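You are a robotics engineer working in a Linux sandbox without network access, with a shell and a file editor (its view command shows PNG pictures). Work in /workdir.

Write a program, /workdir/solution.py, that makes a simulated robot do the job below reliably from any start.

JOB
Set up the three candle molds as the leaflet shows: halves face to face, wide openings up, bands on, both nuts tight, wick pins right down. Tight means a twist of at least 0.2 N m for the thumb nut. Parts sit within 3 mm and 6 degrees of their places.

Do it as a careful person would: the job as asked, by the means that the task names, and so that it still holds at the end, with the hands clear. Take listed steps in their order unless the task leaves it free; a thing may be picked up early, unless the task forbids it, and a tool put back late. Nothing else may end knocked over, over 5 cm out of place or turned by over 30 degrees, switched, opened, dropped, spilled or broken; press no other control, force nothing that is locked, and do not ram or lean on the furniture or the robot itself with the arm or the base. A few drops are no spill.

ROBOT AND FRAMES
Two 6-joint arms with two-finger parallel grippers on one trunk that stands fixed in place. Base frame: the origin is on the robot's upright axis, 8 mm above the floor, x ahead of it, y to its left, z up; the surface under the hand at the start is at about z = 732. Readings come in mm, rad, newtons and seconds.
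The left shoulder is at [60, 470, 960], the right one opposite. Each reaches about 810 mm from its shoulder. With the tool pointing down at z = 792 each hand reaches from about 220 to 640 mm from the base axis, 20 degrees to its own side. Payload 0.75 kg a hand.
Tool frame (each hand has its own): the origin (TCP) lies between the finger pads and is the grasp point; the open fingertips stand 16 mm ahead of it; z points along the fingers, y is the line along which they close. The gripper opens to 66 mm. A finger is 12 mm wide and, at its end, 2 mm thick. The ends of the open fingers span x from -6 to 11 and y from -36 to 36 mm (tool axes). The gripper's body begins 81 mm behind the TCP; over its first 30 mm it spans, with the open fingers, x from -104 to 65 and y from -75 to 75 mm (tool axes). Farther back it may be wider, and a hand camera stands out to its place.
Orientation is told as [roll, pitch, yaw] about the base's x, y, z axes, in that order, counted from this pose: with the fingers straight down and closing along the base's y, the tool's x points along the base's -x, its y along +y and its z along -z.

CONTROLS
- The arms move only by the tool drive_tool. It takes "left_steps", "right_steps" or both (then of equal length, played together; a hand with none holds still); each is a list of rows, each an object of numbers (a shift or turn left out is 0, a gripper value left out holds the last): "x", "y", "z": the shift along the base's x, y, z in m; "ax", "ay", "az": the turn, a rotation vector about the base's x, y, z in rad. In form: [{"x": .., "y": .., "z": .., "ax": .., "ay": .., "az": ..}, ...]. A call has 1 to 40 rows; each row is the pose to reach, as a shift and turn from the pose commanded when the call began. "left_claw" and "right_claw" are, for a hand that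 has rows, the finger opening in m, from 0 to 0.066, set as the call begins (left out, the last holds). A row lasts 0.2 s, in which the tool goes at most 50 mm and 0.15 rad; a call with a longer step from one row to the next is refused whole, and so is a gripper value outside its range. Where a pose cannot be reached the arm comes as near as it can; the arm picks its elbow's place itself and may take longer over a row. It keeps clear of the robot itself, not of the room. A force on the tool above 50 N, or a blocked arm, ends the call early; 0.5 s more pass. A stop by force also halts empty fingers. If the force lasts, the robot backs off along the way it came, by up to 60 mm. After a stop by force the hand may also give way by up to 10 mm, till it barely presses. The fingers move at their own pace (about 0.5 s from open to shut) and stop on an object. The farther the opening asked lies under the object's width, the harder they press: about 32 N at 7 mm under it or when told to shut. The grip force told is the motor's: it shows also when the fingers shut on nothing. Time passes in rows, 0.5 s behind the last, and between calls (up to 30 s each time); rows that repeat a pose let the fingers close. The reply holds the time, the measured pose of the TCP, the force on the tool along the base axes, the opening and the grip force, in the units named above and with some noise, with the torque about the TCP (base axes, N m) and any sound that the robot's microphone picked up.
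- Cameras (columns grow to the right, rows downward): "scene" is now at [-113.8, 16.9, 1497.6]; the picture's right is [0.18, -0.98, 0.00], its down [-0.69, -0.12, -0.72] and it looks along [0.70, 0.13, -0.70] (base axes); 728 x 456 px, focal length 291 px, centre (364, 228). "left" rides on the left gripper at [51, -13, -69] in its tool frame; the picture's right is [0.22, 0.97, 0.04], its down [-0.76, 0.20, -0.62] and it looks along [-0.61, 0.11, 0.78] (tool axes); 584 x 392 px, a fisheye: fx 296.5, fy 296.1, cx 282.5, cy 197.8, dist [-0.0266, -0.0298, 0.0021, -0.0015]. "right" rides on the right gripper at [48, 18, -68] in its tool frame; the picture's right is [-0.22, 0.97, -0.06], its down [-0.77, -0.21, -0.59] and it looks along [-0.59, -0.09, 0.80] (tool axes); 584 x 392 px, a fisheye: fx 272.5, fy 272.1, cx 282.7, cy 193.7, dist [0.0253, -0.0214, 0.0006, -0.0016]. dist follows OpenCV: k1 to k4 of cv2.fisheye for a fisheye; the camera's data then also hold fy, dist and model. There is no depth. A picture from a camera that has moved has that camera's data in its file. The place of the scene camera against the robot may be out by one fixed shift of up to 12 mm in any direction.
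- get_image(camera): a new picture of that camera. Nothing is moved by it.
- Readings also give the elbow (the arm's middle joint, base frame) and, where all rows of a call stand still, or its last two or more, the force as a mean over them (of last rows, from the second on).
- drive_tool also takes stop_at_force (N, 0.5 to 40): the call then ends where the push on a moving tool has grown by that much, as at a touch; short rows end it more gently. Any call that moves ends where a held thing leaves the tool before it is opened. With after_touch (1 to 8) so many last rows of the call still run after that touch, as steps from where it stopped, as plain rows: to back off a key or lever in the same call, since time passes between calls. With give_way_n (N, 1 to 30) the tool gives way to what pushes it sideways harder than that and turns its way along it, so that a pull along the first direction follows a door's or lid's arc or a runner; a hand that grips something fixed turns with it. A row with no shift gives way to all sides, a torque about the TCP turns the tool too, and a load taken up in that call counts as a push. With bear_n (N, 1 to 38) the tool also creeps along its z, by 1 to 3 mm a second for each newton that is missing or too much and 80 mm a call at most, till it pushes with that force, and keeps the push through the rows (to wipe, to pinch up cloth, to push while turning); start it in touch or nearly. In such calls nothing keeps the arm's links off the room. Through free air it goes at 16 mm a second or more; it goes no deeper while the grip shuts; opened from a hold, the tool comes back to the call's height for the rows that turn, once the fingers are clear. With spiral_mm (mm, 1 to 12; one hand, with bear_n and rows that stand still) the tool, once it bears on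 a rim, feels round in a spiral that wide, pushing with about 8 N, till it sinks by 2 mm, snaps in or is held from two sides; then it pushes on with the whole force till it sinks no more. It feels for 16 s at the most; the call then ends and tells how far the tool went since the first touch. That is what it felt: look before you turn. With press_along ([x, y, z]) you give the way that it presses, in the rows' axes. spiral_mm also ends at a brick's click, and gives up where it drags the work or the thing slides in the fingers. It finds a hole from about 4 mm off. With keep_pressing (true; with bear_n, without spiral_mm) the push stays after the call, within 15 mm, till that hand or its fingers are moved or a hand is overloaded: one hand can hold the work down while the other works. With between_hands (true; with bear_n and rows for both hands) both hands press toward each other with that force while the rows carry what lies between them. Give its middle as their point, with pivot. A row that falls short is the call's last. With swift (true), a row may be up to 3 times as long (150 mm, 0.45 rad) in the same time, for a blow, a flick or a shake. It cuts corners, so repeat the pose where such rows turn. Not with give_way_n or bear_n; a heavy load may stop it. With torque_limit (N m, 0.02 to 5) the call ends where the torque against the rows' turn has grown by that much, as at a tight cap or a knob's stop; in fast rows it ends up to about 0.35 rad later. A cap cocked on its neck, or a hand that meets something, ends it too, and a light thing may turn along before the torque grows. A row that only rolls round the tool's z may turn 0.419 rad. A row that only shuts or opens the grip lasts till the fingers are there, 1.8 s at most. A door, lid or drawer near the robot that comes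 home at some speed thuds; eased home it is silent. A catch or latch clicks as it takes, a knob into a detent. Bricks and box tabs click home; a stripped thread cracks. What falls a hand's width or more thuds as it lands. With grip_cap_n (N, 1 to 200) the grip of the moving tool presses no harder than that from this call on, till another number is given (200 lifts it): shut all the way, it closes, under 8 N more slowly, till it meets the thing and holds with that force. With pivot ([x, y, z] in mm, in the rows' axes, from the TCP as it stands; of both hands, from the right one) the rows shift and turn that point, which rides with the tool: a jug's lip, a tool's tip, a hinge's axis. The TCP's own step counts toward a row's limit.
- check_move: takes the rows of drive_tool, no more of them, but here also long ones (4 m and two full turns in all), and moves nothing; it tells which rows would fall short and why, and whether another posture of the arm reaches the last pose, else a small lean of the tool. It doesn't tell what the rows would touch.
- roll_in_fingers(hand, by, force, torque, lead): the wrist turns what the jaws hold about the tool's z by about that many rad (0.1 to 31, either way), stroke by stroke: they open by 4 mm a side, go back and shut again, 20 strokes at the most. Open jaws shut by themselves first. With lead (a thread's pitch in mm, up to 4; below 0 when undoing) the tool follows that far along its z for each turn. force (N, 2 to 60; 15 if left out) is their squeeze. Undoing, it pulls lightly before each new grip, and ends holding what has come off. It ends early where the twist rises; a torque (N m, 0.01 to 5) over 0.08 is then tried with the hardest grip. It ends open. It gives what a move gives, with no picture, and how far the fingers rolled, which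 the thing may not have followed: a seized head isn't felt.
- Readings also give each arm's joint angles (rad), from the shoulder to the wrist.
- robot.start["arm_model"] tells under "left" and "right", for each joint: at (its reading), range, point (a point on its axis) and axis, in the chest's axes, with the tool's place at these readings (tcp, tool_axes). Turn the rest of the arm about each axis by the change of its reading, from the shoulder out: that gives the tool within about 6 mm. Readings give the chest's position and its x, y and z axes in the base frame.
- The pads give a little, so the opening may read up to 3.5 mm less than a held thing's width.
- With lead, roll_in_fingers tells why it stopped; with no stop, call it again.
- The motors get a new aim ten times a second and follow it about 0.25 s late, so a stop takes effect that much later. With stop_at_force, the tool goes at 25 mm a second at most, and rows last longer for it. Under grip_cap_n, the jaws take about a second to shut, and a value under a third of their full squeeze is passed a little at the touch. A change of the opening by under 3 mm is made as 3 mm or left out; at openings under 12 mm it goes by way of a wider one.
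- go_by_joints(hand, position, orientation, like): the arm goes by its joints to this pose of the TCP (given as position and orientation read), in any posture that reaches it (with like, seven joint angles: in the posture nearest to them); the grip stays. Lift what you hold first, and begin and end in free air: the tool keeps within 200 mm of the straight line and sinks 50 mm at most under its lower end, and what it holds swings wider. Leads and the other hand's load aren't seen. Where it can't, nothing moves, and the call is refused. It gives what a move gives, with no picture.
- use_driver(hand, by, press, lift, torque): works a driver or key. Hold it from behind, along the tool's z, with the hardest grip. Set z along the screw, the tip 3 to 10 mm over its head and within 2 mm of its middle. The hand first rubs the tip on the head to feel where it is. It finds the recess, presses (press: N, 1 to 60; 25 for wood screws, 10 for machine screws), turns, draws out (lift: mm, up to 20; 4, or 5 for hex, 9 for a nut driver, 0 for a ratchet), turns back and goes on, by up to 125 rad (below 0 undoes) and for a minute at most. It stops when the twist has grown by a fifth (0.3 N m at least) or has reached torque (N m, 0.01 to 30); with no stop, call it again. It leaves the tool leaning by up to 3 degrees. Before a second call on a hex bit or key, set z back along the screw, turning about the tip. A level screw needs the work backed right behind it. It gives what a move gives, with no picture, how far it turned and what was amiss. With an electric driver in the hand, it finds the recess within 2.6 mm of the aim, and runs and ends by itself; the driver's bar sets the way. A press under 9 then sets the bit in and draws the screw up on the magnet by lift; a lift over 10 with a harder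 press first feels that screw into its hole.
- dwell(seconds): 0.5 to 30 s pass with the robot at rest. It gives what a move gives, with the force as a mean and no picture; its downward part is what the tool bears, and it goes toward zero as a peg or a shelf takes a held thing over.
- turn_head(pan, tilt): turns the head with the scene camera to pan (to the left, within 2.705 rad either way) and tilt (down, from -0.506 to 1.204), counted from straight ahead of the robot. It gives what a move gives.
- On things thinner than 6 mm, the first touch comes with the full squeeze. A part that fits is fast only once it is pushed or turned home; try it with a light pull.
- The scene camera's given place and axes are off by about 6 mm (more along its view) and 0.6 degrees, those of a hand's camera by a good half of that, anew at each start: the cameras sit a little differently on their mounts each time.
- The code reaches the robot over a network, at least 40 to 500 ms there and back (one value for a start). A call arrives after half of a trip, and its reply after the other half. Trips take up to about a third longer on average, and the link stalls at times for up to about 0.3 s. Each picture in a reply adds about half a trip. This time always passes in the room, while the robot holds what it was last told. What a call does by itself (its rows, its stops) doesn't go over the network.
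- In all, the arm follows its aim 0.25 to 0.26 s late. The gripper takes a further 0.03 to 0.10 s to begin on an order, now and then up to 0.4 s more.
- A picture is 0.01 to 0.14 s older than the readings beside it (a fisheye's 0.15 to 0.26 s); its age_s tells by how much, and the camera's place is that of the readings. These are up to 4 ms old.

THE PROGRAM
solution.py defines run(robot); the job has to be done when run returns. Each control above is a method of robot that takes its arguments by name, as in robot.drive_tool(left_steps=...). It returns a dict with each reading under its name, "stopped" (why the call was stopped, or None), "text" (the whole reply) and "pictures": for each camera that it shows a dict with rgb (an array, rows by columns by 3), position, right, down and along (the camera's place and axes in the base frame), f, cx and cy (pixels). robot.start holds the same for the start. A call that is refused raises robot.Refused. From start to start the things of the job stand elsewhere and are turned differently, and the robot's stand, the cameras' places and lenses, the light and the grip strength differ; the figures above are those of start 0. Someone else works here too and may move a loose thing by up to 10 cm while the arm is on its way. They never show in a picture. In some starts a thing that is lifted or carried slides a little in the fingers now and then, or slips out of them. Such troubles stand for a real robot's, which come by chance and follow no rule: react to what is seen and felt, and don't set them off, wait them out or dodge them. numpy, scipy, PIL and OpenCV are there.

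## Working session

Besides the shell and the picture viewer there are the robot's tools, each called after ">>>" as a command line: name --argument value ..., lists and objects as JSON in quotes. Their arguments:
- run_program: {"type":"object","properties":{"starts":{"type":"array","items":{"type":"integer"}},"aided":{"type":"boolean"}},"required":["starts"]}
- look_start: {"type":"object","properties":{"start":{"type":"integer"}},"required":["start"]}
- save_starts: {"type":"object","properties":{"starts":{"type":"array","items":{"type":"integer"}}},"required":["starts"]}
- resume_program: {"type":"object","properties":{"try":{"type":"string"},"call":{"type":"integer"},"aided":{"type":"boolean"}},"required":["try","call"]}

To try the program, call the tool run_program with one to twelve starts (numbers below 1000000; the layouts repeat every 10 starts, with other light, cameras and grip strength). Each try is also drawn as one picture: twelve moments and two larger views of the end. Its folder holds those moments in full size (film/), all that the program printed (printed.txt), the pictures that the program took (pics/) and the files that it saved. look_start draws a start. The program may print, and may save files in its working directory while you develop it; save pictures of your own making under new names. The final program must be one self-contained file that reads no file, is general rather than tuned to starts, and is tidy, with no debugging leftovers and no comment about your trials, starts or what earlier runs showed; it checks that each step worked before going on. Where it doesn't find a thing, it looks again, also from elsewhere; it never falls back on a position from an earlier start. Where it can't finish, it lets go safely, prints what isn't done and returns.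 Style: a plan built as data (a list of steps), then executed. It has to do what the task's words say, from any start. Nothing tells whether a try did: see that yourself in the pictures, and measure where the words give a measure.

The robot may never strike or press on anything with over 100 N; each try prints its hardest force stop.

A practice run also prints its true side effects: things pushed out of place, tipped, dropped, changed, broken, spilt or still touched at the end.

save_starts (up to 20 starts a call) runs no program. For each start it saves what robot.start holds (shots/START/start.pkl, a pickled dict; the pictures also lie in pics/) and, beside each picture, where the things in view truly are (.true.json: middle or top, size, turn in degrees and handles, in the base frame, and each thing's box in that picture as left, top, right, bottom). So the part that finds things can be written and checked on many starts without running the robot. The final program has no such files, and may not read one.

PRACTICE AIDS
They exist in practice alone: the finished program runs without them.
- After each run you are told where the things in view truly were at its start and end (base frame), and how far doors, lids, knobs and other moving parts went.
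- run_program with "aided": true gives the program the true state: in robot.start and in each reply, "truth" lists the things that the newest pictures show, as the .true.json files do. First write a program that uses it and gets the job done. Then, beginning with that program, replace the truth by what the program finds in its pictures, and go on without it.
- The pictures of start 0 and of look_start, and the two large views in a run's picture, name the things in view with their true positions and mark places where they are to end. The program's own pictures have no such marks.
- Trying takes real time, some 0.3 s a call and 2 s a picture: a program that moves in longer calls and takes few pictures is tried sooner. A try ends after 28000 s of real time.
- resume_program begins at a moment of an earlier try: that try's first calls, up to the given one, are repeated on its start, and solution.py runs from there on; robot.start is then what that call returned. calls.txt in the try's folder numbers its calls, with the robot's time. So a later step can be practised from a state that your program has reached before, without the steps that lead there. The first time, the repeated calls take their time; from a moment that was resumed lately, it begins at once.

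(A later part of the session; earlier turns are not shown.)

```bash
cd /workdir && wc -l src/* && cat src/j_job.py
```

```text
   172 src/a_geometry.py
   236 src/b_shapes.py
   275 src/c_vision.py
   172 src/d_belief.py
   138 src/e_arms.py
   219 src/f_scene.py
   210 src/g_room.py
   211 src/h_rig.py
   298 src/i_hands.py
   578 src/j_job.py
    62 src/k_plan.py
  2571 total
# --------------------------------------------------------------------------
# The steps of the job
# --------------------------------------------------------------------------

# A part's place on the base: where its origin goes, its heading, the height at which it first meets the other parts,
# and how far beside its place it hovers, enters, and is pushed at the end.
Seat = namedtuple("Seat", "name place yaw entry beside", defaults=[(0, 0, 0)])
HOVER, SEAT_MM, SEAT_ANGLE = 12, 3, 6 * DEG
LIGHT_GRIP, HARD_GRIP = 10, 200
# Twists (N m) as read at the wrist, whose own friction makes up about 0.05 of them.
SNUG_TWIST, LEAST_TWIST, TIGHT_TWIST = 0.18, 0.28, 0.35
BASE_WEIGHT, STUD_GRIP = 11.5, 110


@lru_cache(None)
def column(x, y):
    return block((-x, -y, -200), (x, y, 200))


def strength(reach, wrist_reach):
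    """How many newtons a hand can lift with its fingers and its wrist that far out from the shoulder."""
    return (13400 - 16 * wrist_reach) / reach - 3


def best_tilt(T, scale, enough):
    """How many newtons the arms can lift at the base's studs, and the tilted pose that shares the load to that end."""
    options = []
    for degrees in sorted(range(-18, 19, 3), key=abs):
        P = T @ turned(np.eye(4), degrees * DEG * Y, np.sign(degrees) * 150 * scale * X)
        studs = apply(P, scale * np.array([(x, 0, STUD_GRIP) for x in STUDS]))[:, :2]
        shares = norm(studs[::-1] - apply(P, 12 * Z)[:2], axis=1) / norm(studs[1] - studs[0])
        reaches = norm(studs - ((60, 470), (60, -470)), axis=1)
        options.append((min(*(strength(reaches, reaches - 140) / shares), enough), P))
    return max(options, key=lambda option: option[0])


class Job(Hands):
    failed_lifts = 0

    def survey(self):
        """Find the hand cameras' mounts and the parts."""
        self.call("turn_head", pan=0.1, tilt=0.85)
        view = self.overview()
        for arm in self.arms:
            shots = [(View(self.robot.start["pictures"][arm.side]), self.robot.start[arm.side + "_gripper_width"]),
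                     (self.picture(arm.side), arm.opening)]
            arm.camera.value = find_mount(shots, arm.camera.value)
            A = adjoint(inverse(arm.camera.value))
            arm.camera.loosen(A @ spread(0.4, 0.3) @ A.T)
        for name in ("plate", "bridge", "base"):
            if not self.loose(name):
                self.discover(view, self.head, name)
        self.find_base()
        self.middle = self.base.middle()[1]
        self.find_leaflet()
        self.sweep(LOOSE_KINDS)
        self.find_pin_block()

    def find_base(self):
        """Its y is to point away from the robot."""
        self.search_for("base")
        self.base = self.loose("base")[0]
        if self.base.pose()[0, 1] < 0:
            self.base.relabel(rot(np.pi * Z))

    def find_leaflet(self):
        """The leaflet is the white card that leans back behind the base."""
        behind = apply(inverse(self.base.pose()), GRID)[..., 1] > 55
        white = GRID[ndimage.binary_opening((self.table_tones()[..., 2] > 0.25) & behind, iterations=2)]
        if len(white) > 100:
            R = max(turns(Z, *range(-20, 21)), key=lambda R: (white @ R[:, 0] < (white @ R[:, 0]).min() + 14).sum())
            x, y, _ = (white @ R).T
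            ends = y[x < x.min() + 30].min() - 8, y[x < x.min() + 30].max() + 8
            corners = [(x.min() + back, end, self.kit.table + z) for end in ends
                       for back, z in ((-6, 0), (150, 0), (75, 330), (150, 330))]
            self.walls = [Solid(corners @ R.T)]
            note('leaflet', self.walls[0].corners[[0, 4], :2])  # DEV

    def find_pin_block(self):
        pins = sorted((part.middle() for part in self.loose("pin") if part.trust > 1), key=lambda p: p[1])
        if len(pins) > 1:
            along = unit((pins[-1] - pins[0]) * (1, 1, 0))
            row = np.linspace(pins[0] - 22 * along, pins[-1] + 22 * along, 40) * (1, 1, 0) + (self.kit.table + 40) * Z
            self.pin_block = balls(np.vstack([row + aside * np.cross(Z, along) for aside in (-15, 0, 15)]), 0)

    def wood(self):
        """Points on the wooden boards and rests, with the piece of its rest that the plate may hide."""
        wood = GRID[self.table_tones()[..., 0] > 0.06] + (self.kit.table + 10) * Z
        for part in self.loose("nut") + self.loose("band"):
            wood = wood[norm(wood - part.middle(), axis=1) > part.shape.high[0] + 20]
        for plate in self.loose("plate"):
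            wood = np.vstack([wood, apply(plate.pose(), plate.shape.points * (0.4, 1.4, 0))])
        return wood

    def footprint_gap(self, poses, points):
        """How near the base in any of these poses comes to the points, as seen from above."""
        footprint = column(*self.base.shape.high[:2].round())
        return min(footprint.placed(T).distance(points[:, :3]).min(initial=99) for T in poses)

    def working_place(self, wood):
        """Where the base is to stand: close to the robot, where both hands reach it from above."""
        places = [pose((x, y, self.kit.table), rot(-np.pi / 2 * Z)) for x in (264, 254) for y in (15, 35, -5)]
        return max(places, key=lambda T: min(self.footprint_gap([T], wood), 15))

    def base_lies_flat(self):
        return apply(self.base.pose(), self.base.shape.corners * (1, 1, 0))[:, 2].max() < self.kit.table + 4

    def base_within_reach(self):
        T = self.base.pose()
        return self.base_lies_flat() and abs(T[0, 3] - 259) < 17 and abs(T[1, 3] - 15) < 35 and angle(T[:3, 1], X) < 5 * DEG

    def lifting_place(self, wood, others):
        """Where to slide the base so that the arms can lift it, and the parts that are in the way."""
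        start, need = self.base.pose(), BASE_WEIGHT + 2 + 2 * self.failed_lifts
        bother = 1 / (1 + 3 * self.failed_lifts)
        clouds = [wood] + [part.cloud() for part in others] + [np.linspace(*wall.corners[[0, 4]]) for wall in self.walls]
        margins = [min(self.footprint_gap([start], cloud) - 1, 3 + 7 * bother) for cloud in clouds]
        best = best_tilt(start, self.kit.scale, need)[0] + 0.4 * bother, start, []
        for size in np.geomspace(1, 0.1, 1500):
            T = (start if size > 0.5 else best[1]) @ exp(size * chance.normal(0, (45, 45, 0, 0, 0, 0.3)))
            step = log(inverse(start) @ T)
            merit = best_tilt(T, self.kit.scale, need)[0] - bother * (norm(step[:2]) + 150 * abs(step[5])) / 300
            if merit > best[0]:
                met = [self.footprint_gap(between(start, T, 4), cloud) < margin for cloud, margin in zip(clouds, margins)]
                blocking = list(itertools.compress(others, met[1:]))
                merit -= 1.5 * bother * len(blocking)
                if len(blocking) == sum(met) and merit > best[0]:
                    best = merit, T, blocking
        note('  lifting place', best[0], log(inverse(start) @ best[1]) * (1, 1, 0, 0, 0, 57), [p.name for p in best[2]])  # DEV
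        return best[1:]

    def bring_base(self):
        """Clear the working place and carry the base there; where it is too heavy to lift, first slide it nearer."""
        slid = False
        for arm in filter(self.held, self.arms):
            self.put_away(arm)
        for _ in range(12):
            if self.base_within_reach():
                return
            self.find_lost()
            wood, others = self.wood(), [part for part in self.loose() if part is not self.base]
            goal = self.working_place(wood)
            place, blocking = (self.base.pose(), []) if slid or not self.base_lies_flat() else self.lifting_place(wood, others)
            blocking += [part for part in others if self.footprint_gap([goal], part.cloud()) < 20
                         or self.footprint_gap([goal], part.middle()[None]) < (80 if part.name == "bridge" else 55)
                         or part.name == "half" and self.footprint_gap(between(place, goal, 9)[1:], part.cloud()) < 25]
            if blocking:
                self.set_aside(blocking[0], Solid(np.vstack([column(215, 95).placed(T).corners for T in (goal, place)])))
            elif np.allclose(place, self.base.pose()):
                Carrying(self, self.base_way(goal, others), (STUD_GRIP,), BASE_WEIGHT).run()
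            else:
                Carrying(self, between(self.base.pose(), place, 3), (50, 85, STUD_GRIP), BASE_WEIGHT / 3).run()
                slid = True
        raise Trouble("the base doesn't get to its working place")

    def base_way(self, goal, others):
        """The poses through which the base is carried: tilted toward the weaker arm at first, and just high enough."""
        start = self.base.pose()
        stops = between(best_tilt(start, self.kit.scale, 1.6 * BASE_WEIGHT)[1], goal, 5)
        top = max([30] + [part.cloud()[:, 2].max() - self.kit.table for part in others
                          if self.footprint_gap(between(start, goal, 9)[1:], part.cloud()) < 25])
        lows = [apply(T, self.base.shape.corners)[:, 2].min() - self.kit.table for T in stops]
        note('  tilt', angle(stops[0][:3, 2], Z) / DEG, 'top', top)  # DEV
        return ([start, shifted(stops[0], 12 * Z)] + [shifted(T, (top + 28 - low) * Z) for T, low in zip(stops, lows)]
                + [shifted(goal, 5 * Z)])

    def look_at_base(self):
        """Look at it with each free hand's camera; gives what was made out of it and of the parts that it bears."""
        seen = set()
        for arm in self.free_arms(self.base.middle()):
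            points = apply(self.base.pose(), np.array([(x, 0, 70) for x in SOCKETS]))
            if self.face([arm], points, 250, 50, Y, self.parts):
                seen |= self.made_out(self.look(arm, self.base)[1])
        return seen

    def made_out(self, fits):
        return {part for part in [self.base] + self.seated() if part in fits and fits[part].good()}

    def seat_pose(self, seat):
        return pose(self.kit.scale * np.array(seat.place), rot(seat.yaw * DEG * Z))

    def occupant(self, seat):
        return next((part for part in self.seated() if part.seat == seat), None)

    def sits_in(self, part, seat):
        """Whether the part's top is where the seat wants it; a nut may be farther down its stud."""
        T, handling = inverse(self.seat_pose(seat)) @ part.seen_from(self.base)[0], HANDLING[part.name]
        tops = self.kit.scale * np.array(handling.keys) + part.shape.high[2] * Z
        floor = (-np.inf, -np.inf, 0 if part.name == "nut" and T[2, 3] > -12 else -np.inf)
        miss = min(norm(np.maximum(apply(T, tops) - tops @ R.T, floor), axis=1).max() for R in handling.alike)
        note('  sits', part.name, apply(T, tops) - tops, rotvec(T[:3, :3]) / DEG)  # DEV
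        return miss < SEAT_MM and angle(T[:3, 2], Z) < SEAT_ANGLE

    def confirm(self, part, arm=None):
        """Make sure by eye that a part sits in its seat; if it doesn't, it counts as loose again."""
        for slope in (None, 55, 35)[arm is None:]:
            if slope:
                part.shake(2, 3, apply(part.pose(), part.shape.high[2] * Z))
                points = apply(part.pose(), part.shape.points[part.shape.points[:, 2] > part.shape.high[2] - 15][::6])
                arm = self.face(self.free_arms(part.middle()), points, max(170, 1.6 * part.shape.high[0]), slope,
                                ignoring=[part])
            fit = arm and self.look(arm, part)[1].get(part)
            if fit and fit.good() and self.sits_in(part, part.seat):
                return True
        part.unseat()
        return False

    def allow_for_play(self):
        """The base may have been nudged, and each part may lie anywhere within the play of its seat."""
        self.base.shake((1, 1, 0.1), (0.02, 0.02, 0.3), self.base.pose()[:3, 3])
        for part in self.seated():
            if part.name != "nut":
                part.value = self.seat_pose(part.seat)
                part.renew(0 * part.own(), spread(*HANDLING[part.name].play))

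    def strays(self):
        """The loose parts that lie on the base or against it."""
        over = block(self.base.shape.low, self.base.shape.high + 99 * Z).placed(self.base.pose())
        return [part for part in self.loose() if part is not self.base and part.trust > 0
                and over.distance(part.cloud()[:, :3]).min() < 3]

    def fit(self, seat):
        """Fetch a part and put it in its seat."""
        goal = self.base.pose() @ self.seat_pose(seat)
        arm = next((arm for arm in self.arms if self.held(arm)), None)
        if arm and self.held(arm).name != seat.name:
            arm = self.put_away(arm)
        if arm is None:
            for part in self.strays():
                if part not in self.parts or not self.inspect(part):
                    continue
                if part.name == seat.name and self.sits_in(part, seat):
                    part.attach(self.base)
                    part.seat = seat
                    return
                if part.name != seat.name or len(self.strays()) > 1:
                    self.set_aside(part, None)
            arm = self.fetch(seat.name, goal, seat.entry * self.kit.scale + HOVER, self.strays())
        checkpoint(self, 'holding')  # DEV
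        (PinInsertion if seat.name == "pin" else Insertion)(self, arm, seat).run()

    def run_down(self, seat):
        Screwing(self, seat).run_down()

    def touch_down(self, seat):
        Screwing(self, seat).turn_till(SNUG_TWIST, back=1.2)

    def tighten(self, seat):
        Screwing(self, seat).turn_till(TIGHT_TWIST)

    def recover(self, step, setbacks):
        """Take stock after a step went wrong; where it keeps going wrong, the hand begins afresh."""
        for arm in self.arms:
            if not self.held(arm):
                self.set_fingers({arm: max(arm.opening + SPARE_OPENING, 30)}, grip_cap_n=HARD_GRIP)
            elif not self.check_load(arm) or setbacks % (4 if self.held(arm).name == "pin" else 2) == 0:
                self.put_away(arm)
        if setbacks % 3 == 0:
            self.mirages.clear()
        if self.base is None:
            return
        for doubt in (4, 40):
            self.base.shake((doubt, doubt, 0.1), (0.02, 0.02, doubt / 5), self.base.pose()[:3, 3])
            seen = self.look_at_base()
            if any(KINDS[part.name].count == 1 for part in seen):
                break
        else:
            if self.seated():
                raise Trouble("the base can't be made out")
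            self.drop(self.base)
            self.find_base()
        for part in self.seated(step.seat.name) if step.seat and step.seat.name in ("half", "band") else ():
            if part not in seen:
                self.confirm(part)
        self.find_lost()

    def withdraw(self):
        """Leave nothing in the fingers and take both hands away."""
        for way_out in (self.put_away, self.put_anyhow):
            for arm in filter(self.held, self.arms):
                with suppress(Trouble):
                    way_out(arm)
        for arm in sorted(self.arms, key=lambda arm: -arm.pose()[2, 3]):
            with suppress(Trouble):
                self.park(arm)


class Carrying:
    """Moving the base through some poses with both hands, which hold its studs and bear that many newtons."""

    def __init__(self, job, way, heights, load):
        self.job, self.way, self.load = job, way, load
        self.grips = {arm: self.best_grip(arm, x, heights) for arm, x in zip(job.arms, STUDS)}

    def best_grip(self, arm, x, heights):
        """Of the grips that do for the whole way, the one that leaves the arm the most strength."""
        room, best = Room(self.job, [self.job.base]), (0, None)
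        for grip in grips([(x, 0, z) for z in heights], range(0, 360, 10), 8, range(30, 80, 7), depth=8, ways=[1]):
            tools = [grip.tool(T, self.job.kit.scale, 0) for T in self.way]
            reaches = [norm((backed(tools[1], mm)[:3, 3] - arm.shoulder)[:2]) for mm in (0, arm.hand)]
            rating = (max(strength(*reaches), 1) * heights[0] / grip.point[2]
                      * ramp(arm.path_slack([arm.joints(T) for T in tools]), 0, 0.12))
            if rating > best[0]:
                path = [arm.joints(P) for T0, T1 in zip(tools, tools[1:]) for P in between(T0, T1, 3)]
                rating *= ramp(min(room.rate(arm, tools[0], 30, 0), room.rate(arm, tools[-1], 30, 0)), 0, 0.5)
                rating *= ramp(min(room.gap(arm, q, open_hand(8)) for q in path), 0, 15) * (arm.path_slack(path) > 0.05)
                best = max(best, (rating, grip), key=lambda pair: pair[0])
        note('  stud grip', arm.side, best[0], best[1] and (best[1].tool(self.way[0], 1)[:3, 2].round(2).tolist(), best[1].point[2]))  # DEV
        if best[1] is None:
            raise Trouble("the base's studs can't be reached")
        return best[1]

    def tools(self, T):
        return {arm: grip.tool(T, self.job.kit.scale, 0) for arm, grip in self.grips.items()}

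    def take(self):
        job, base = self.job, self.job.base
        for arm, T in self.tools(base.pose()).items():
            job.travel(arm, backed(T, BACK_OFF), 40)
        for arm in job.arms:
            fit = job.look(arm, base)[1].get(base)
            if fit and not fit.good():
                raise Trouble("the base isn't where it was")
        for arm, T in self.tools(base.pose()).items():
            job.reach_in(arm, T)
        job.set_fingers(dict.fromkeys(job.arms, 0))

    def go(self, T):
        job, tools = self.job, self.tools(T)
        for _ in range(3):
            if min(arm.opening for arm in job.arms) < 3:
                raise Trouble("a stud isn't in the fingers")
            count = int(max(norm((arm.pose() - tools[arm])[:3, 3]) for arm in job.arms) / 10) + 2
            job.move({arm: [arm.joints(P) for P in between(arm.pose(), tools[arm], count)[1:]] for arm in job.arms})
            note('  carry', *[arm.pose()[:3, 3] - tools[arm][:3, 3] for arm in job.arms], *[arm.trim[1] * 1000 for arm in job.arms])  # DEV
            if max((tools[arm] - arm.pose())[2, 3] for arm in job.arms) < 7:
                return
        job.failed_lifts += 1
        raise Trouble("the base is too heavy this far out")

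    def leave(self, T):
        """Let the base down at T, or else straight down onto whatever is under it."""
        job, tools = self.job, self.tools(self.way[-1] if T is None else T)
        if T is None:
            left, right = (apply(arm.pose(), TIP - 8 * Z) for arm in job.arms)
            T = pose((left + right) / 2, rot(heading(right - left) * Z))
            tools = {arm: shifted(arm.pose(), (tools[arm] - arm.pose())[2, 3] * Z) for arm in job.arms}
            job.base.rest_at(shifted(T, (job.kit.table + 10 - T[2, 3]) * Z), 20, 6, fallen=True)
        elif T is self.way[0]:
            job.base.shake((8, 8, 0.2), (0.05, 0.05, 3), T[:3, 3])
        else:
            job.base.rest_at(T, 8, 3)
        for arm in job.arms:
            arm.load, arm.trim = 0, np.zeros(6)
        with suppress(Trouble):
            job.play({arm: np.linspace(arm.command, arm.commands([arm.joints(tools[arm])])[0], 12) for arm in job.arms})
        job.set_fingers(dict.fromkeys(job.arms, 40))
        job.move({arm: arm.line(arm.pose(), backed(arm.pose(), BACK_OFF)) for arm in job.arms})

    def run(self):
        job, end = self.job, self.way[0]
        self.take()
        correction = (job.base.pose() - self.way[0])[:3, 3]
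        try:
            for arm in job.arms:
                arm.load = self.load / 2
            for T, share in zip(self.way[1:], np.linspace(1, 0, len(self.way) - 1)):
                if norm((T - self.way[0])[:2, 3]) > 20:
                    end = None
                self.go(shifted(T, share * correction))
            end = shifted(T, (job.kit.table - T[2, 3]) * Z)
        finally:
            self.leave(end)
        if not job.look_at_base():
            raise Trouble("the base isn't where it was put")


class Insertion:
    """Putting the held part into its seat. Places are told from the seat, along the axes of the part that guides it."""

    # SURE: how well (mm) its place has to be known; SWING: by how many degrees the hand's own camera may misjudge it;
    # STRAY: how far (mm) it may slide aside on the way down; PRESS: how far (mm) past its seat it is driven.
    GUIDE, SURE, SWING, STRAY, PRESS, PECKS = "base", 0.6, 0, 9, 4, 12

    def __init__(self, job, arm, seat):
        self.job, self.arm, self.seat, self.part = job, arm, seat, job.held(arm)
        self.entry = seat.entry * job.kit.scale
        self.keys = job.kit.scale * np.array(HANDLING[seat.name].keys)
        self.guide = (job.seated(self.GUIDE) + [job.base])[0]
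        self.check_load()
        job.allow_for_play()
        goal = job.base.pose() @ job.seat_pose(seat)
        self.part.relabel((inverse(job.best_turn(arm, goal, self.entry + HOVER)) @ goal)[:3, :3])
        self.goal = inverse(self.guide.pose()) @ goal

    def tool(self, *offset):
        """The tool pose that puts the part that far from its seat."""
        return self.guide.pose() @ shifted(self.goal, offset) @ inverse(self.part.value)

    def offsets(self):
        return apply(self.part.seen_from(self.guide)[0], self.keys) - apply(self.goal, self.keys)

    def height(self):
        return self.offsets()[:, 2].mean()

    def doubt(self):
        """The key point that is least well known against the guide: how badly, along which way, and where it is."""
        T, J = self.part.seen_from(self.guide)
        R, doubts = self.part.pose()[:3, :3], []
        for key in self.keys:
            K = (R @ np.c_[np.eye(3), -skew(key)] @ J)[:2]
            values, vectors = np.linalg.eigh(K @ self.job.belief.cov @ K.T)
            doubts.append((np.sqrt(values[1]), np.r_[vectors[:, 1], 0], apply(self.part.pose(), key)))
        return max(doubts, key=lambda doubt: doubt[0])

    def check_load(self):
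        if not self.job.check_load(self.arm):
            raise Trouble(f"the {self.part.name} isn't in the fingers as it should be")

    def sight(self):
        """Look with the hand's own camera, then with the other hand's till the part's place is well known."""
        job, other = self.job, self.job.other(self.arm)
        self.check_load()
        self.part.slip(0, self.SWING, 0)
        for slope, enough in ((30, self.SURE), (30, self.SURE), (55, 5 * self.SURE), (15, 5 * self.SURE)):
            doubt, blind, key = self.doubt()
            note('  doubt', doubt, blind[:2], 'at', self.offsets())  # DEV
            points = key - HOVER / 2 * Z + np.array([(0, 0, 5), (0, 0, -3)])
            if doubt < enough or not job.face([other], points, 170, slope, blind, [self.part]):
                break
            job.look(other, self.part)
        if job.base in job.fits and not job.made_out(job.fits):
            raise Trouble("the base isn't where it was")
        if norm(other.pose()[:3, 3] - self.part.middle()) < 330:
            job.park(other)

    def sink(self, x, y):
        """Go down in short pushes as far as the part goes; gives the height that is left."""
        while True:
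            height = min(self.height(), self.entry)
            push = 6 if height > self.entry - 4 else 12
            self.job.glide(self.arm, self.tool(x, y, max(height - push, -self.PRESS)), push / 3, gain=0)
            note('  sink', self.offsets())  # DEV
            if norm(self.offsets().mean(0)[:2] - (x, y)) > self.STRAY:
                return self.entry
            if self.height() > height - 3 or self.height() < 2:
                return self.height()

    def enter(self):
        """Aim and go down; where the part lands on a rim, lift it and aim again."""
        job, arm, part = self.job, self.arm, self.part
        hover, aside, _ = self.seat.beside
        job.travel(arm, self.tool(0, hover, self.entry + HOVER))
        for attempt in range(self.PECKS):
            if attempt % 2 == 0:
                self.sight()
            x, y = chance.normal(0, min(0.1 * attempt, 0.6), 2)
            job.settle(arm, self.tool(x, y + aside, self.entry + 4), apply(part.value, self.keys))
            note('  settled', self.offsets(), 'attempt', attempt + 1)  # DEV
            if self.sink(x, y + aside) < SEAT_MM:
                return
            job.glide(arm, self.tool(x, y + aside, self.entry + 6), 4)
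            part.shake(0.3, 1, arm.pose()[:3, 3])
        raise Trouble(f"the {part.name} doesn't go in")

    def finish(self):
        job, arm = self.job, self.arm
        _, aside, home = self.seat.beside
        if home != aside:
            job.glide(arm, self.tool(0, aside, 3), 2, gain=0)
            job.glide(arm, self.tool(0, home, 3), 2, gain=0)
        job.glide(arm, self.tool(0, home, -self.PRESS), 2, gain=0)
        note('  home', self.offsets())  # DEV
        job.let_go(arm, job.base)

    def run(self):
        job, part = self.job, self.part
        self.enter()
        self.finish()
        part.seat = self.seat
        if not job.confirm(part, self.arm):
            raise Trouble(f"the {part.name} doesn't sit right")


class PinInsertion(Insertion):
    GUIDE, SURE, SWING, STRAY, PRESS, PECKS = "bridge", 0.5, 6, 5, 0, 20


class Screwing:
    """Turning a nut on its stud, stroke by stroke."""

    PITCH, STROKE = 1.25, 5.2

    def __init__(self, job, seat):
        self.job, self.nut = job, job.occupant(seat)
        self.grip = HANDLING["nut"].fitting[0]
        self.arm = job.free_arms(self.nut.middle())[0]
        job.park(job.other(self.arm))
        job.travel(self.arm, backed(self.arm.forward(self.posture()), BACK_OFF), self.grip.width + SPARE_OPENING)
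        self.look()

    def height(self):
        return self.nut.value[2, 3] - BRIDGE_TOP * self.job.kit.scale

    def posture(self):
        """The joint angles at which a stroke begins."""
        scale = self.job.kit.scale
        T = self.job.base.pose() @ pose((scale * self.nut.seat.place[0], 0, scale * BRIDGE_TOP + max(self.height(), 0)))
        return np.r_[self.arm.joints(self.grip.tool(T, scale))[:5], -self.STROKE / 2]

    def look(self):
        self.nut.shake((0.1, 0.1, 0.4), 0.3)
        self.job.base.shake((1, 1, 0.1), (0.02, 0.02, 1), self.nut.middle())
        self.job.look(self.arm, self.nut)
        note('  nut', self.height(), 'base', self.job.base.pose()[:2, 3], heading(self.job.base.pose()[:, 0]) / DEG)  # DEV

    def grasp(self, force):
        job, arm = self.job, self.arm
        job.play({arm: [arm.command - (self.STROKE / 2 + arm.angles()[5]) * np.eye(6)[5]]})
        job.settle(arm, arm.forward(self.posture()), within=1.5)
        job.set_fingers({arm: 0}, 7, grip_cap_n=force)

    def release(self):
        eased = np.r_[self.arm.command[:5], self.arm.reading[5]]
        self.job.play({self.arm: [eased] * 4}, {self.arm: self.grip.width + SPARE_OPENING}, grip_cap_n=HARD_GRIP)
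        self.look()

    def turn(self, by):
        arm, before = self.arm, self.arm.reading[5]
        self.job.play({arm: [arm.command + by * np.eye(6)[5]] * 2})
        self.nut.value = shifted(self.nut.value, (before - arm.reading[5]) / (2 * np.pi) * self.PITCH * Z)
        note(f'  turned {arm.reading[5] - before:.3f} lag {arm.command[5] - arm.reading[5]:.3f} twist {arm.twist:.2f} open {arm.opening}')  # DEV

    def leave(self):
        self.job.glide(self.arm, backed(self.arm.pose(), BACK_OFF), 8)

    def run_down(self):
        """Stop just over the bridge: pressing on one end alone would lever the other end up."""
        stuck = max(self.height() - 2, 3)
        for stroke in range(12):
            left = (self.height() - 0.3) / self.PITCH * 2 * np.pi
            if left < 1 or stroke == 5 and self.height() > stuck:
                break
            self.grasp(LIGHT_GRIP)
            self.turn(min(left, self.STROKE))
            self.release()
        self.leave()
        if self.height() > stuck:
            self.nut.unseat()
        if self.height() > 2:
            raise Trouble("the nut doesn't run down")

    def stroke(self, twist):
        """Turn in steps that shrink as the twist at the wrist nears that much; gives the twist that was reached."""
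        arm, twists, reached, step = self.arm, [0, 0], 0, 0.04
        while reached < twist and arm.angles()[5] < self.STROKE / 2:
            self.turn(step)
            twists.append(arm.twist)
            reached = max(reached, np.mean(twists[-3:]), arm.twist - 0.1)
            if reached > LEAST_TWIST and arm.twist < reached - 0.07:
                break
            step = np.clip(twist - max(twists) - 0.05 if max(twists) > 0.13 else 0.25, 0.03, 1.5 * step)
        return reached

    def turn_till(self, twist, back=0):
        """Turn till the twist is that much, or nearly so where the fingers slip; then turn back by some rad."""
        for _ in range(5):
            self.grasp(HARD_GRIP)
            reached = self.stroke(twist)
            done = reached >= min(twist, LEAST_TWIST)
            if done and back:
                self.turn(max(-back, -self.STROKE / 2 - 0.3 - self.arm.angles()[5]))
            self.release()
            if done:
                break
        self.leave()
        if not done or self.height() > 2.5:
            raise Trouble(f"the nut isn't tight: {reached:.2f} N m, {self.height():.1f} mm over the bridge")
```

```bash
cd /workdir && cat src/k_plan.py
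```

```text
# --------------------------------------------------------------------------
# The plan, in the leaflet's order, and its execution
# --------------------------------------------------------------------------

Step = namedtuple("Step", "title action seat", defaults=[None])
MOLDS = dict(zip(("left", "middle", "right"), SOCKETS))
NUTS = {side: Seat("nut", (x, 0, 140.4), 0, 7.6) for side, x in zip(HANDS, STUDS)}
PLAN = [
    Step("find the parts", Job.survey),
    Step("bring the base within reach", Job.bring_base),
    *(Step(f"stand the {mold} rear half in the base", Job.fit, Seat("half", (x, 9.8, 8), 0, 12, (-7, -7, 3)))
      for mold, x in MOLDS.items()),
    *(Step(f"stand the {mold} front half against it", Job.fit, Seat("half", (x, -9.5, 8), 180, 12, (-10, 0, 0)))
      for mold, x in MOLDS.items()),
    *(Step(f"slide the {mold} band on", Job.fit, Seat("band", (x, 0, 74), 0, 24)) for mold, x in MOLDS.items()),
    Step("lay the pouring plate over the studs", Job.fit, Seat("plate", (0, 0, 98), 0, 50)),
    Step("set the pin bridge on the plate", Job.fit, Seat("bridge", (0, 0, 106), 0, 42)),
    Step("set the left nut on its stud", Job.fit, NUTS["left"]),
    Step("run the left nut down", Job.run_down, NUTS["left"]),
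    Step("set the right nut on its stud", Job.fit, NUTS["right"]),
    Step("run the right nut down", Job.run_down, NUTS["right"]),
    Step("bring the right nut onto the bridge", Job.touch_down, NUTS["right"]),
    Step("tighten the left nut", Job.tighten, NUTS["left"]),
    Step("tighten the right nut", Job.tighten, NUTS["right"]),
    Step("check that the left nut is still tight", Job.tighten, NUTS["left"]),
    *(Step(f"push the {mold} wick pin right down", Job.fit, Seat("pin", (x, 0, 10), 0, 122))
      for mold, x in MOLDS.items()),
]
TRIES_PER_STEP, SETBACKS_IN_ALL = 12, 50


def still_holds(step, job):
    if step.action is Job.bring_base:
        return bool(job.seated()) or job.base_within_reach()
    return step.seat is None or job.occupant(step.seat) is not None


def run(robot):
    job, done, setbacks, failed = Job(robot), set(), Counter(), None
    job, done = restore(job, done)  # DEV
    while max(setbacks.values(), default=0) < TRIES_PER_STEP and sum(setbacks.values()) < SETBACKS_IN_ALL:
        step = failed
        try:
            if failed:
                job.recover(failed, setbacks[failed])
            done = {step for step in done if still_holds(step, job)}
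            step = next((step for step in PLAN if step not in done), None)
            if step is None:
                break
            begin(job, step, done)  # DEV
            step.action(job, *[step.seat] * bool(step.seat))
            done.add(step)
            job.snags.clear()
            failed = None
        except (Trouble, ValueError, robot.Refused) as trouble:
            print(f"Setback in '{step.title}': {trouble}")
            note('SETBACK', _tb.format_exc(limit=-3) if isinstance(trouble, ValueError) else trouble)  # DEV
            setbacks[step] += 1
            failed = step
    job.withdraw()
    left = [step.title for step in PLAN if step not in done]
    print("Not done: " + "; ".join(left) if left else "The molds are set up.")
```

```bash
cd /workdir && cat src/h_rig.py
```

```text
# --------------------------------------------------------------------------
# Driving the robot and looking at things
# --------------------------------------------------------------------------

PARKED = {"left": pose((290, 500, 1040), TOOL_DOWN), "right": pose((290, -500, 1040), TOOL_DOWN)}
# The stretches of the table that each hand looks over, their y counted from the base's first place.
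LOOKOUTS = {"left": [(480, 60), (680, 120), (660, 380), (420, 380), (320, 150)],
            "right": [(480, -80), (620, -280), (520, -420), (340, -300)]}
SNAG = 7


class Trouble(Exception):
    """Something didn't work; the step may be tried again."""


class Rig(Scene):
    def __init__(self, robot):
        super().__init__(robot.start)
        self.robot, self.head, self.base, self.tones = robot, None, None, None
        self.walls, self.snags, self.pin_block = [], [], np.zeros((0, 4))
        self.fits = {}

    def other(self, arm):
        return self.arms[arm is self.arms[0]]

    def call(self, control, **arguments):
        reply = getattr(self.robot, control)(**arguments)
        for arm in self.arms:
            arm.read(reply)
        return reply

    def play(self, commands, openings=None, **options):
        """Send each arm its commands, a row each, and set the openings given."""
        count = max(map(len, commands.values()))
        table = {arm: [arm.command] + list(qs) + [qs[-1]] * (count - len(qs)) for arm, qs in commands.items()}
        rows = {arm: [] for arm in table}
        for i in range(count):
            pieces = max(arm.stride(qs[i], qs[i + 1], 49, 0.147) for arm, qs in table.items())
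            for arm, qs in table.items():
                rows[arm] += list(np.linspace(qs[i], qs[i + 1], pieces + 1)[1:])
        for arm, opening in (openings or {}).items():
            options[arm.side + "_claw"] = float(np.clip(opening, 0, WIDE_OPEN)) / 1000
        for first in range(0, max(map(len, rows.values())), 40):
            steps = {arm.side + "_steps": arm.rows(qs[first:first + 40]) for arm, qs in rows.items()}
            reply = self.call("drive_tool", **steps, **options)
            short = bool(reply["stopped"]) or "out of reach" in reply["text"]
            astray = [arm for arm in rows if short and (reply["stopped"] or np.abs(arm.strain()).max() > 0.025)]
            for arm in astray:
                arm.command = arm.command - arm.strain()
            if astray:
                self.check_fingers(*astray)
                raise Trouble("a move ended early: " + (reply["stopped"] or "out of reach"))

    def check_fingers(self, *arms):
        for arm in arms:
            part = self.held(arm)
            if part and arm.opening < min(part.width / 2 - 1, 6):
                self.drop(part)
                raise Trouble(f"the {part.name} has slipped out")

    def move(self, paths, openings=None, gain=0.6):
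        """Follow paths of true joint angles and come to rest; with a gain, they end in free air."""
        self.play({arm: arm.commands(path + path[-1:]) for arm, path in paths.items()}, openings)
        for arm in paths:
            arm.note_lag(gain)

    def glide(self, arm, T, mm=12, gain=0.6, opening=None):
        """Go straight to a tool pose, that many mm a row."""
        self.move({arm: arm.line(arm.pose(), T, mm)}, None if opening is None else {arm: opening}, gain)

    def settle(self, arm, T, points=(TIP,), within=0.8):
        """Go to a tool pose in free air and correct till these points of the tool frame are there."""
        for attempt in range(4):
            self.glide(arm, T, 6, 0.4 if attempt else 0.6)
            miss = norm((apply(arm.pose(), points) - apply(T, points)) * (1, 1, 0.5), axis=1).max()
            if miss > 3: note('  settle miss', miss, 'attempt', attempt, arm.trim * 1000)  # DEV
            if miss < within:
                break
            if miss > SNAG and attempt:
                self.snags.append(T)
                raise Trouble("something is in the hand's way")

    def set_fingers(self, openings, rows=4, **options):
        self.play({arm: [arm.command] * rows for arm in openings}, openings, **options)

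    def travel(self, arm, T, opening=None):
        """Go to a tool pose over whatever is in the way; the other arm makes room if it has to."""
        load = self.held(arm)
        body = Body(hand_solids(max(arm.opening, opening or 0))
                    + ([solid.placed(load.value) for solid in load.shape.solids] if load else []))
        other, parking = self.other(arm), T is PARKED[arm.side]
        if not parking and not self.held(other):
            cloud = other.cloud()
            if min(arm_gap(arm, q, body, cloud) for q in Room(self, [load]).route(arm, T, body)[1]) < 35:
                self.park(other)
        room = Room(self, [load], other)
        merit, path = room.route(arm, T, body)
        if merit < 0.7: note('  route merit', merit, arm.side, arm.pose()[:3, 3], T[:3, 3], other.pose()[:3, 3], *room.why)  # DEV
        if merit < 0 and not parking:
            raise Trouble("there is no clear way for the hand")
        self.move({arm: path}, None if opening is None else {arm: opening})
        if load:
            load.slip(3, 4)

    def park(self, *arms):
        for arm in sorted(arms, key=lambda arm: -arm.pose()[2, 3]):
            if norm(arm.pose()[:3, 3] - PARKED[arm.side][:3, 3]) > 30:
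                self.travel(arm, PARKED[arm.side])

    def picture(self, camera):
        return View(self.robot.get_image(camera=camera)["pictures"][camera])

    def look(self, arm, focus=None):
        """Take a picture with a hand camera and learn from it; gives the view and the fits."""
        view = self.picture(arm.side)
        snapshot(self, focus)  # DEV
        fits = self.fits = self.follow(view, arm.camera, focus)
        overlay(view, fits.values(), arm.side)  # DEV
        note('  look', arm.side, *[f"{'*' * (p is focus)}{p.name}:{f.score:.2f}/{f.surprise:.0f}" for p, f in fits.items() if p is focus or p is self.base or not f.good()])  # DEV
        return view, fits

    def face(self, arms, points, distance, slope, blind=0 * X, ignoring=()):
        """Bring the first of these arms that can to where its camera shows the points; gives that arm."""
        for arm in arms:
            other = self.other(arm)
            solids = [solid for part in self.parts if part not in ignoring for solid in part.solids()]
            if self.held(other):
                self.park(arm)
            elif norm(other.pose()[:2, 3] - points.mean(0)[:2]) < 330:
                self.park(other)
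            T = Room(self, (), other).vantage(arm, points, solids + other.solids() + [SLAB], distance, slope, blind)
            if T is not None:
                self.travel(arm, T, WIDE_OPEN)
                return arm
        return None

    def free_arms(self, point):
        """The empty-handed arms, the one nearer to the point first."""
        return sorted((arm for arm in self.arms if not self.held(arm)), key=lambda arm: norm(arm.shoulder - point))

    def overview(self):
        """A picture of the whole table with the arms out of the way."""
        self.park(*self.arms)
        view = self.picture("scene")
        self.head = self.head or Frame(self.belief, None, view.given, spread(9, 0.6))
        fits = self.follow(view, self.head)
        overlay(view, fits.values(), 'scene')  # DEV
        return view

    def table_tones(self):
        """How each cell of the table differs in tone from the bare mat; with a part in hand, as last seen."""
        if not any(map(self.held, self.arms)):
            view = self.overview()
            tones = view.sample(view.tones, view.project(apply(inverse(self.head.pose()), GRID + self.kit.table * Z)))
            mat = (np.abs(GRID[..., 1] - self.middle) < TABLE_SIDE - 100) & (GRID[..., 0] > 224)
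            self.tones = np.where(mat[..., None], tones - np.median(tones[mat & (GRID[..., 0] < 600)], axis=0), -1)
        return self.tones

    def scan(self, arms, spot, names, fallen=False):
        """Look over a stretch of the table with a hand camera for parts of these kinds."""
        arm = self.face(arms, np.r_[spot[:2], self.kit.table + 30][None], 330, 60, ignoring=self.parts)
        if arm:
            view, _ = self.look(arm)
            for name in filter(self.missing, names if arm.calibrated() else ()):
                self.discover(view, arm.camera, name, fallen=fallen)

    def sweep(self, names, fallen=False, enough=lambda: False):
        for stretches in itertools.zip_longest(*LOOKOUTS.values()):
            for arm, stretch in zip(self.arms, stretches):
                if stretch and not self.held(arm) and not enough():
                    self.scan([arm], stretch + chance.normal((0, self.middle), 60 * fallen), names, fallen)

    def inspect(self, part):
        """Look at a loose part from close by, at a doubtful one from more sides; tells whether it is there."""
        long = KINDS[part.name].count == 1
        sure, blind = part.trust > 1 and part.upright, part.pose()[:3, 0] * long
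        for views, slope in enumerate((45 if part.name == "pin" else 60, 42, 30), 1):
            arm = self.face(self.free_arms(part.middle()), apply(part.pose(), part.shape.points[::12]),
                            270 if long else 180, slope, blind, [part])
            if arm is None:
                break
            part.shake(*NUDGE)
            view, _ = self.look(arm, part)
            fit = self.try_turns(part, view, arm.camera)
            if fit.good() and (views == 3 or (sure or views == 2) and part.lead == CLEAR_LEAD):
                part.trust = 3
                return True
            if not (fit.good() or sure and fit.score > 0.4):
                break
            if not long:
                blind = unit((part.middle() - arm.camera.pose()[:3, 3]) * (1, 1, 0))
        note('  lost', part.name, part.middle())  # DEV
        self.mirages.append(part.middle())
        self.drop(part)
        return False

    def find_lost(self):
        """Look for the parts that have gone from sight around where they last were."""
        lost, self.lost = self.lost, []
        for name, spot in reversed(lost):
            if sum(part.name == name for part in self.parts) < KINDS[name].count:
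                self.scan(self.free_arms(spot), spot, [name], True)

    def search_for(self, name):
        """Make sure that a loose part of this kind is known."""
        self.find_lost()
        if not self.loose(name):
            self.discover(self.overview(), self.head, name, fallen=True)
        self.sweep([name], True, lambda: self.loose(name))
        if not self.loose(name):
            raise Trouble(f"no {name} is to be seen")
```

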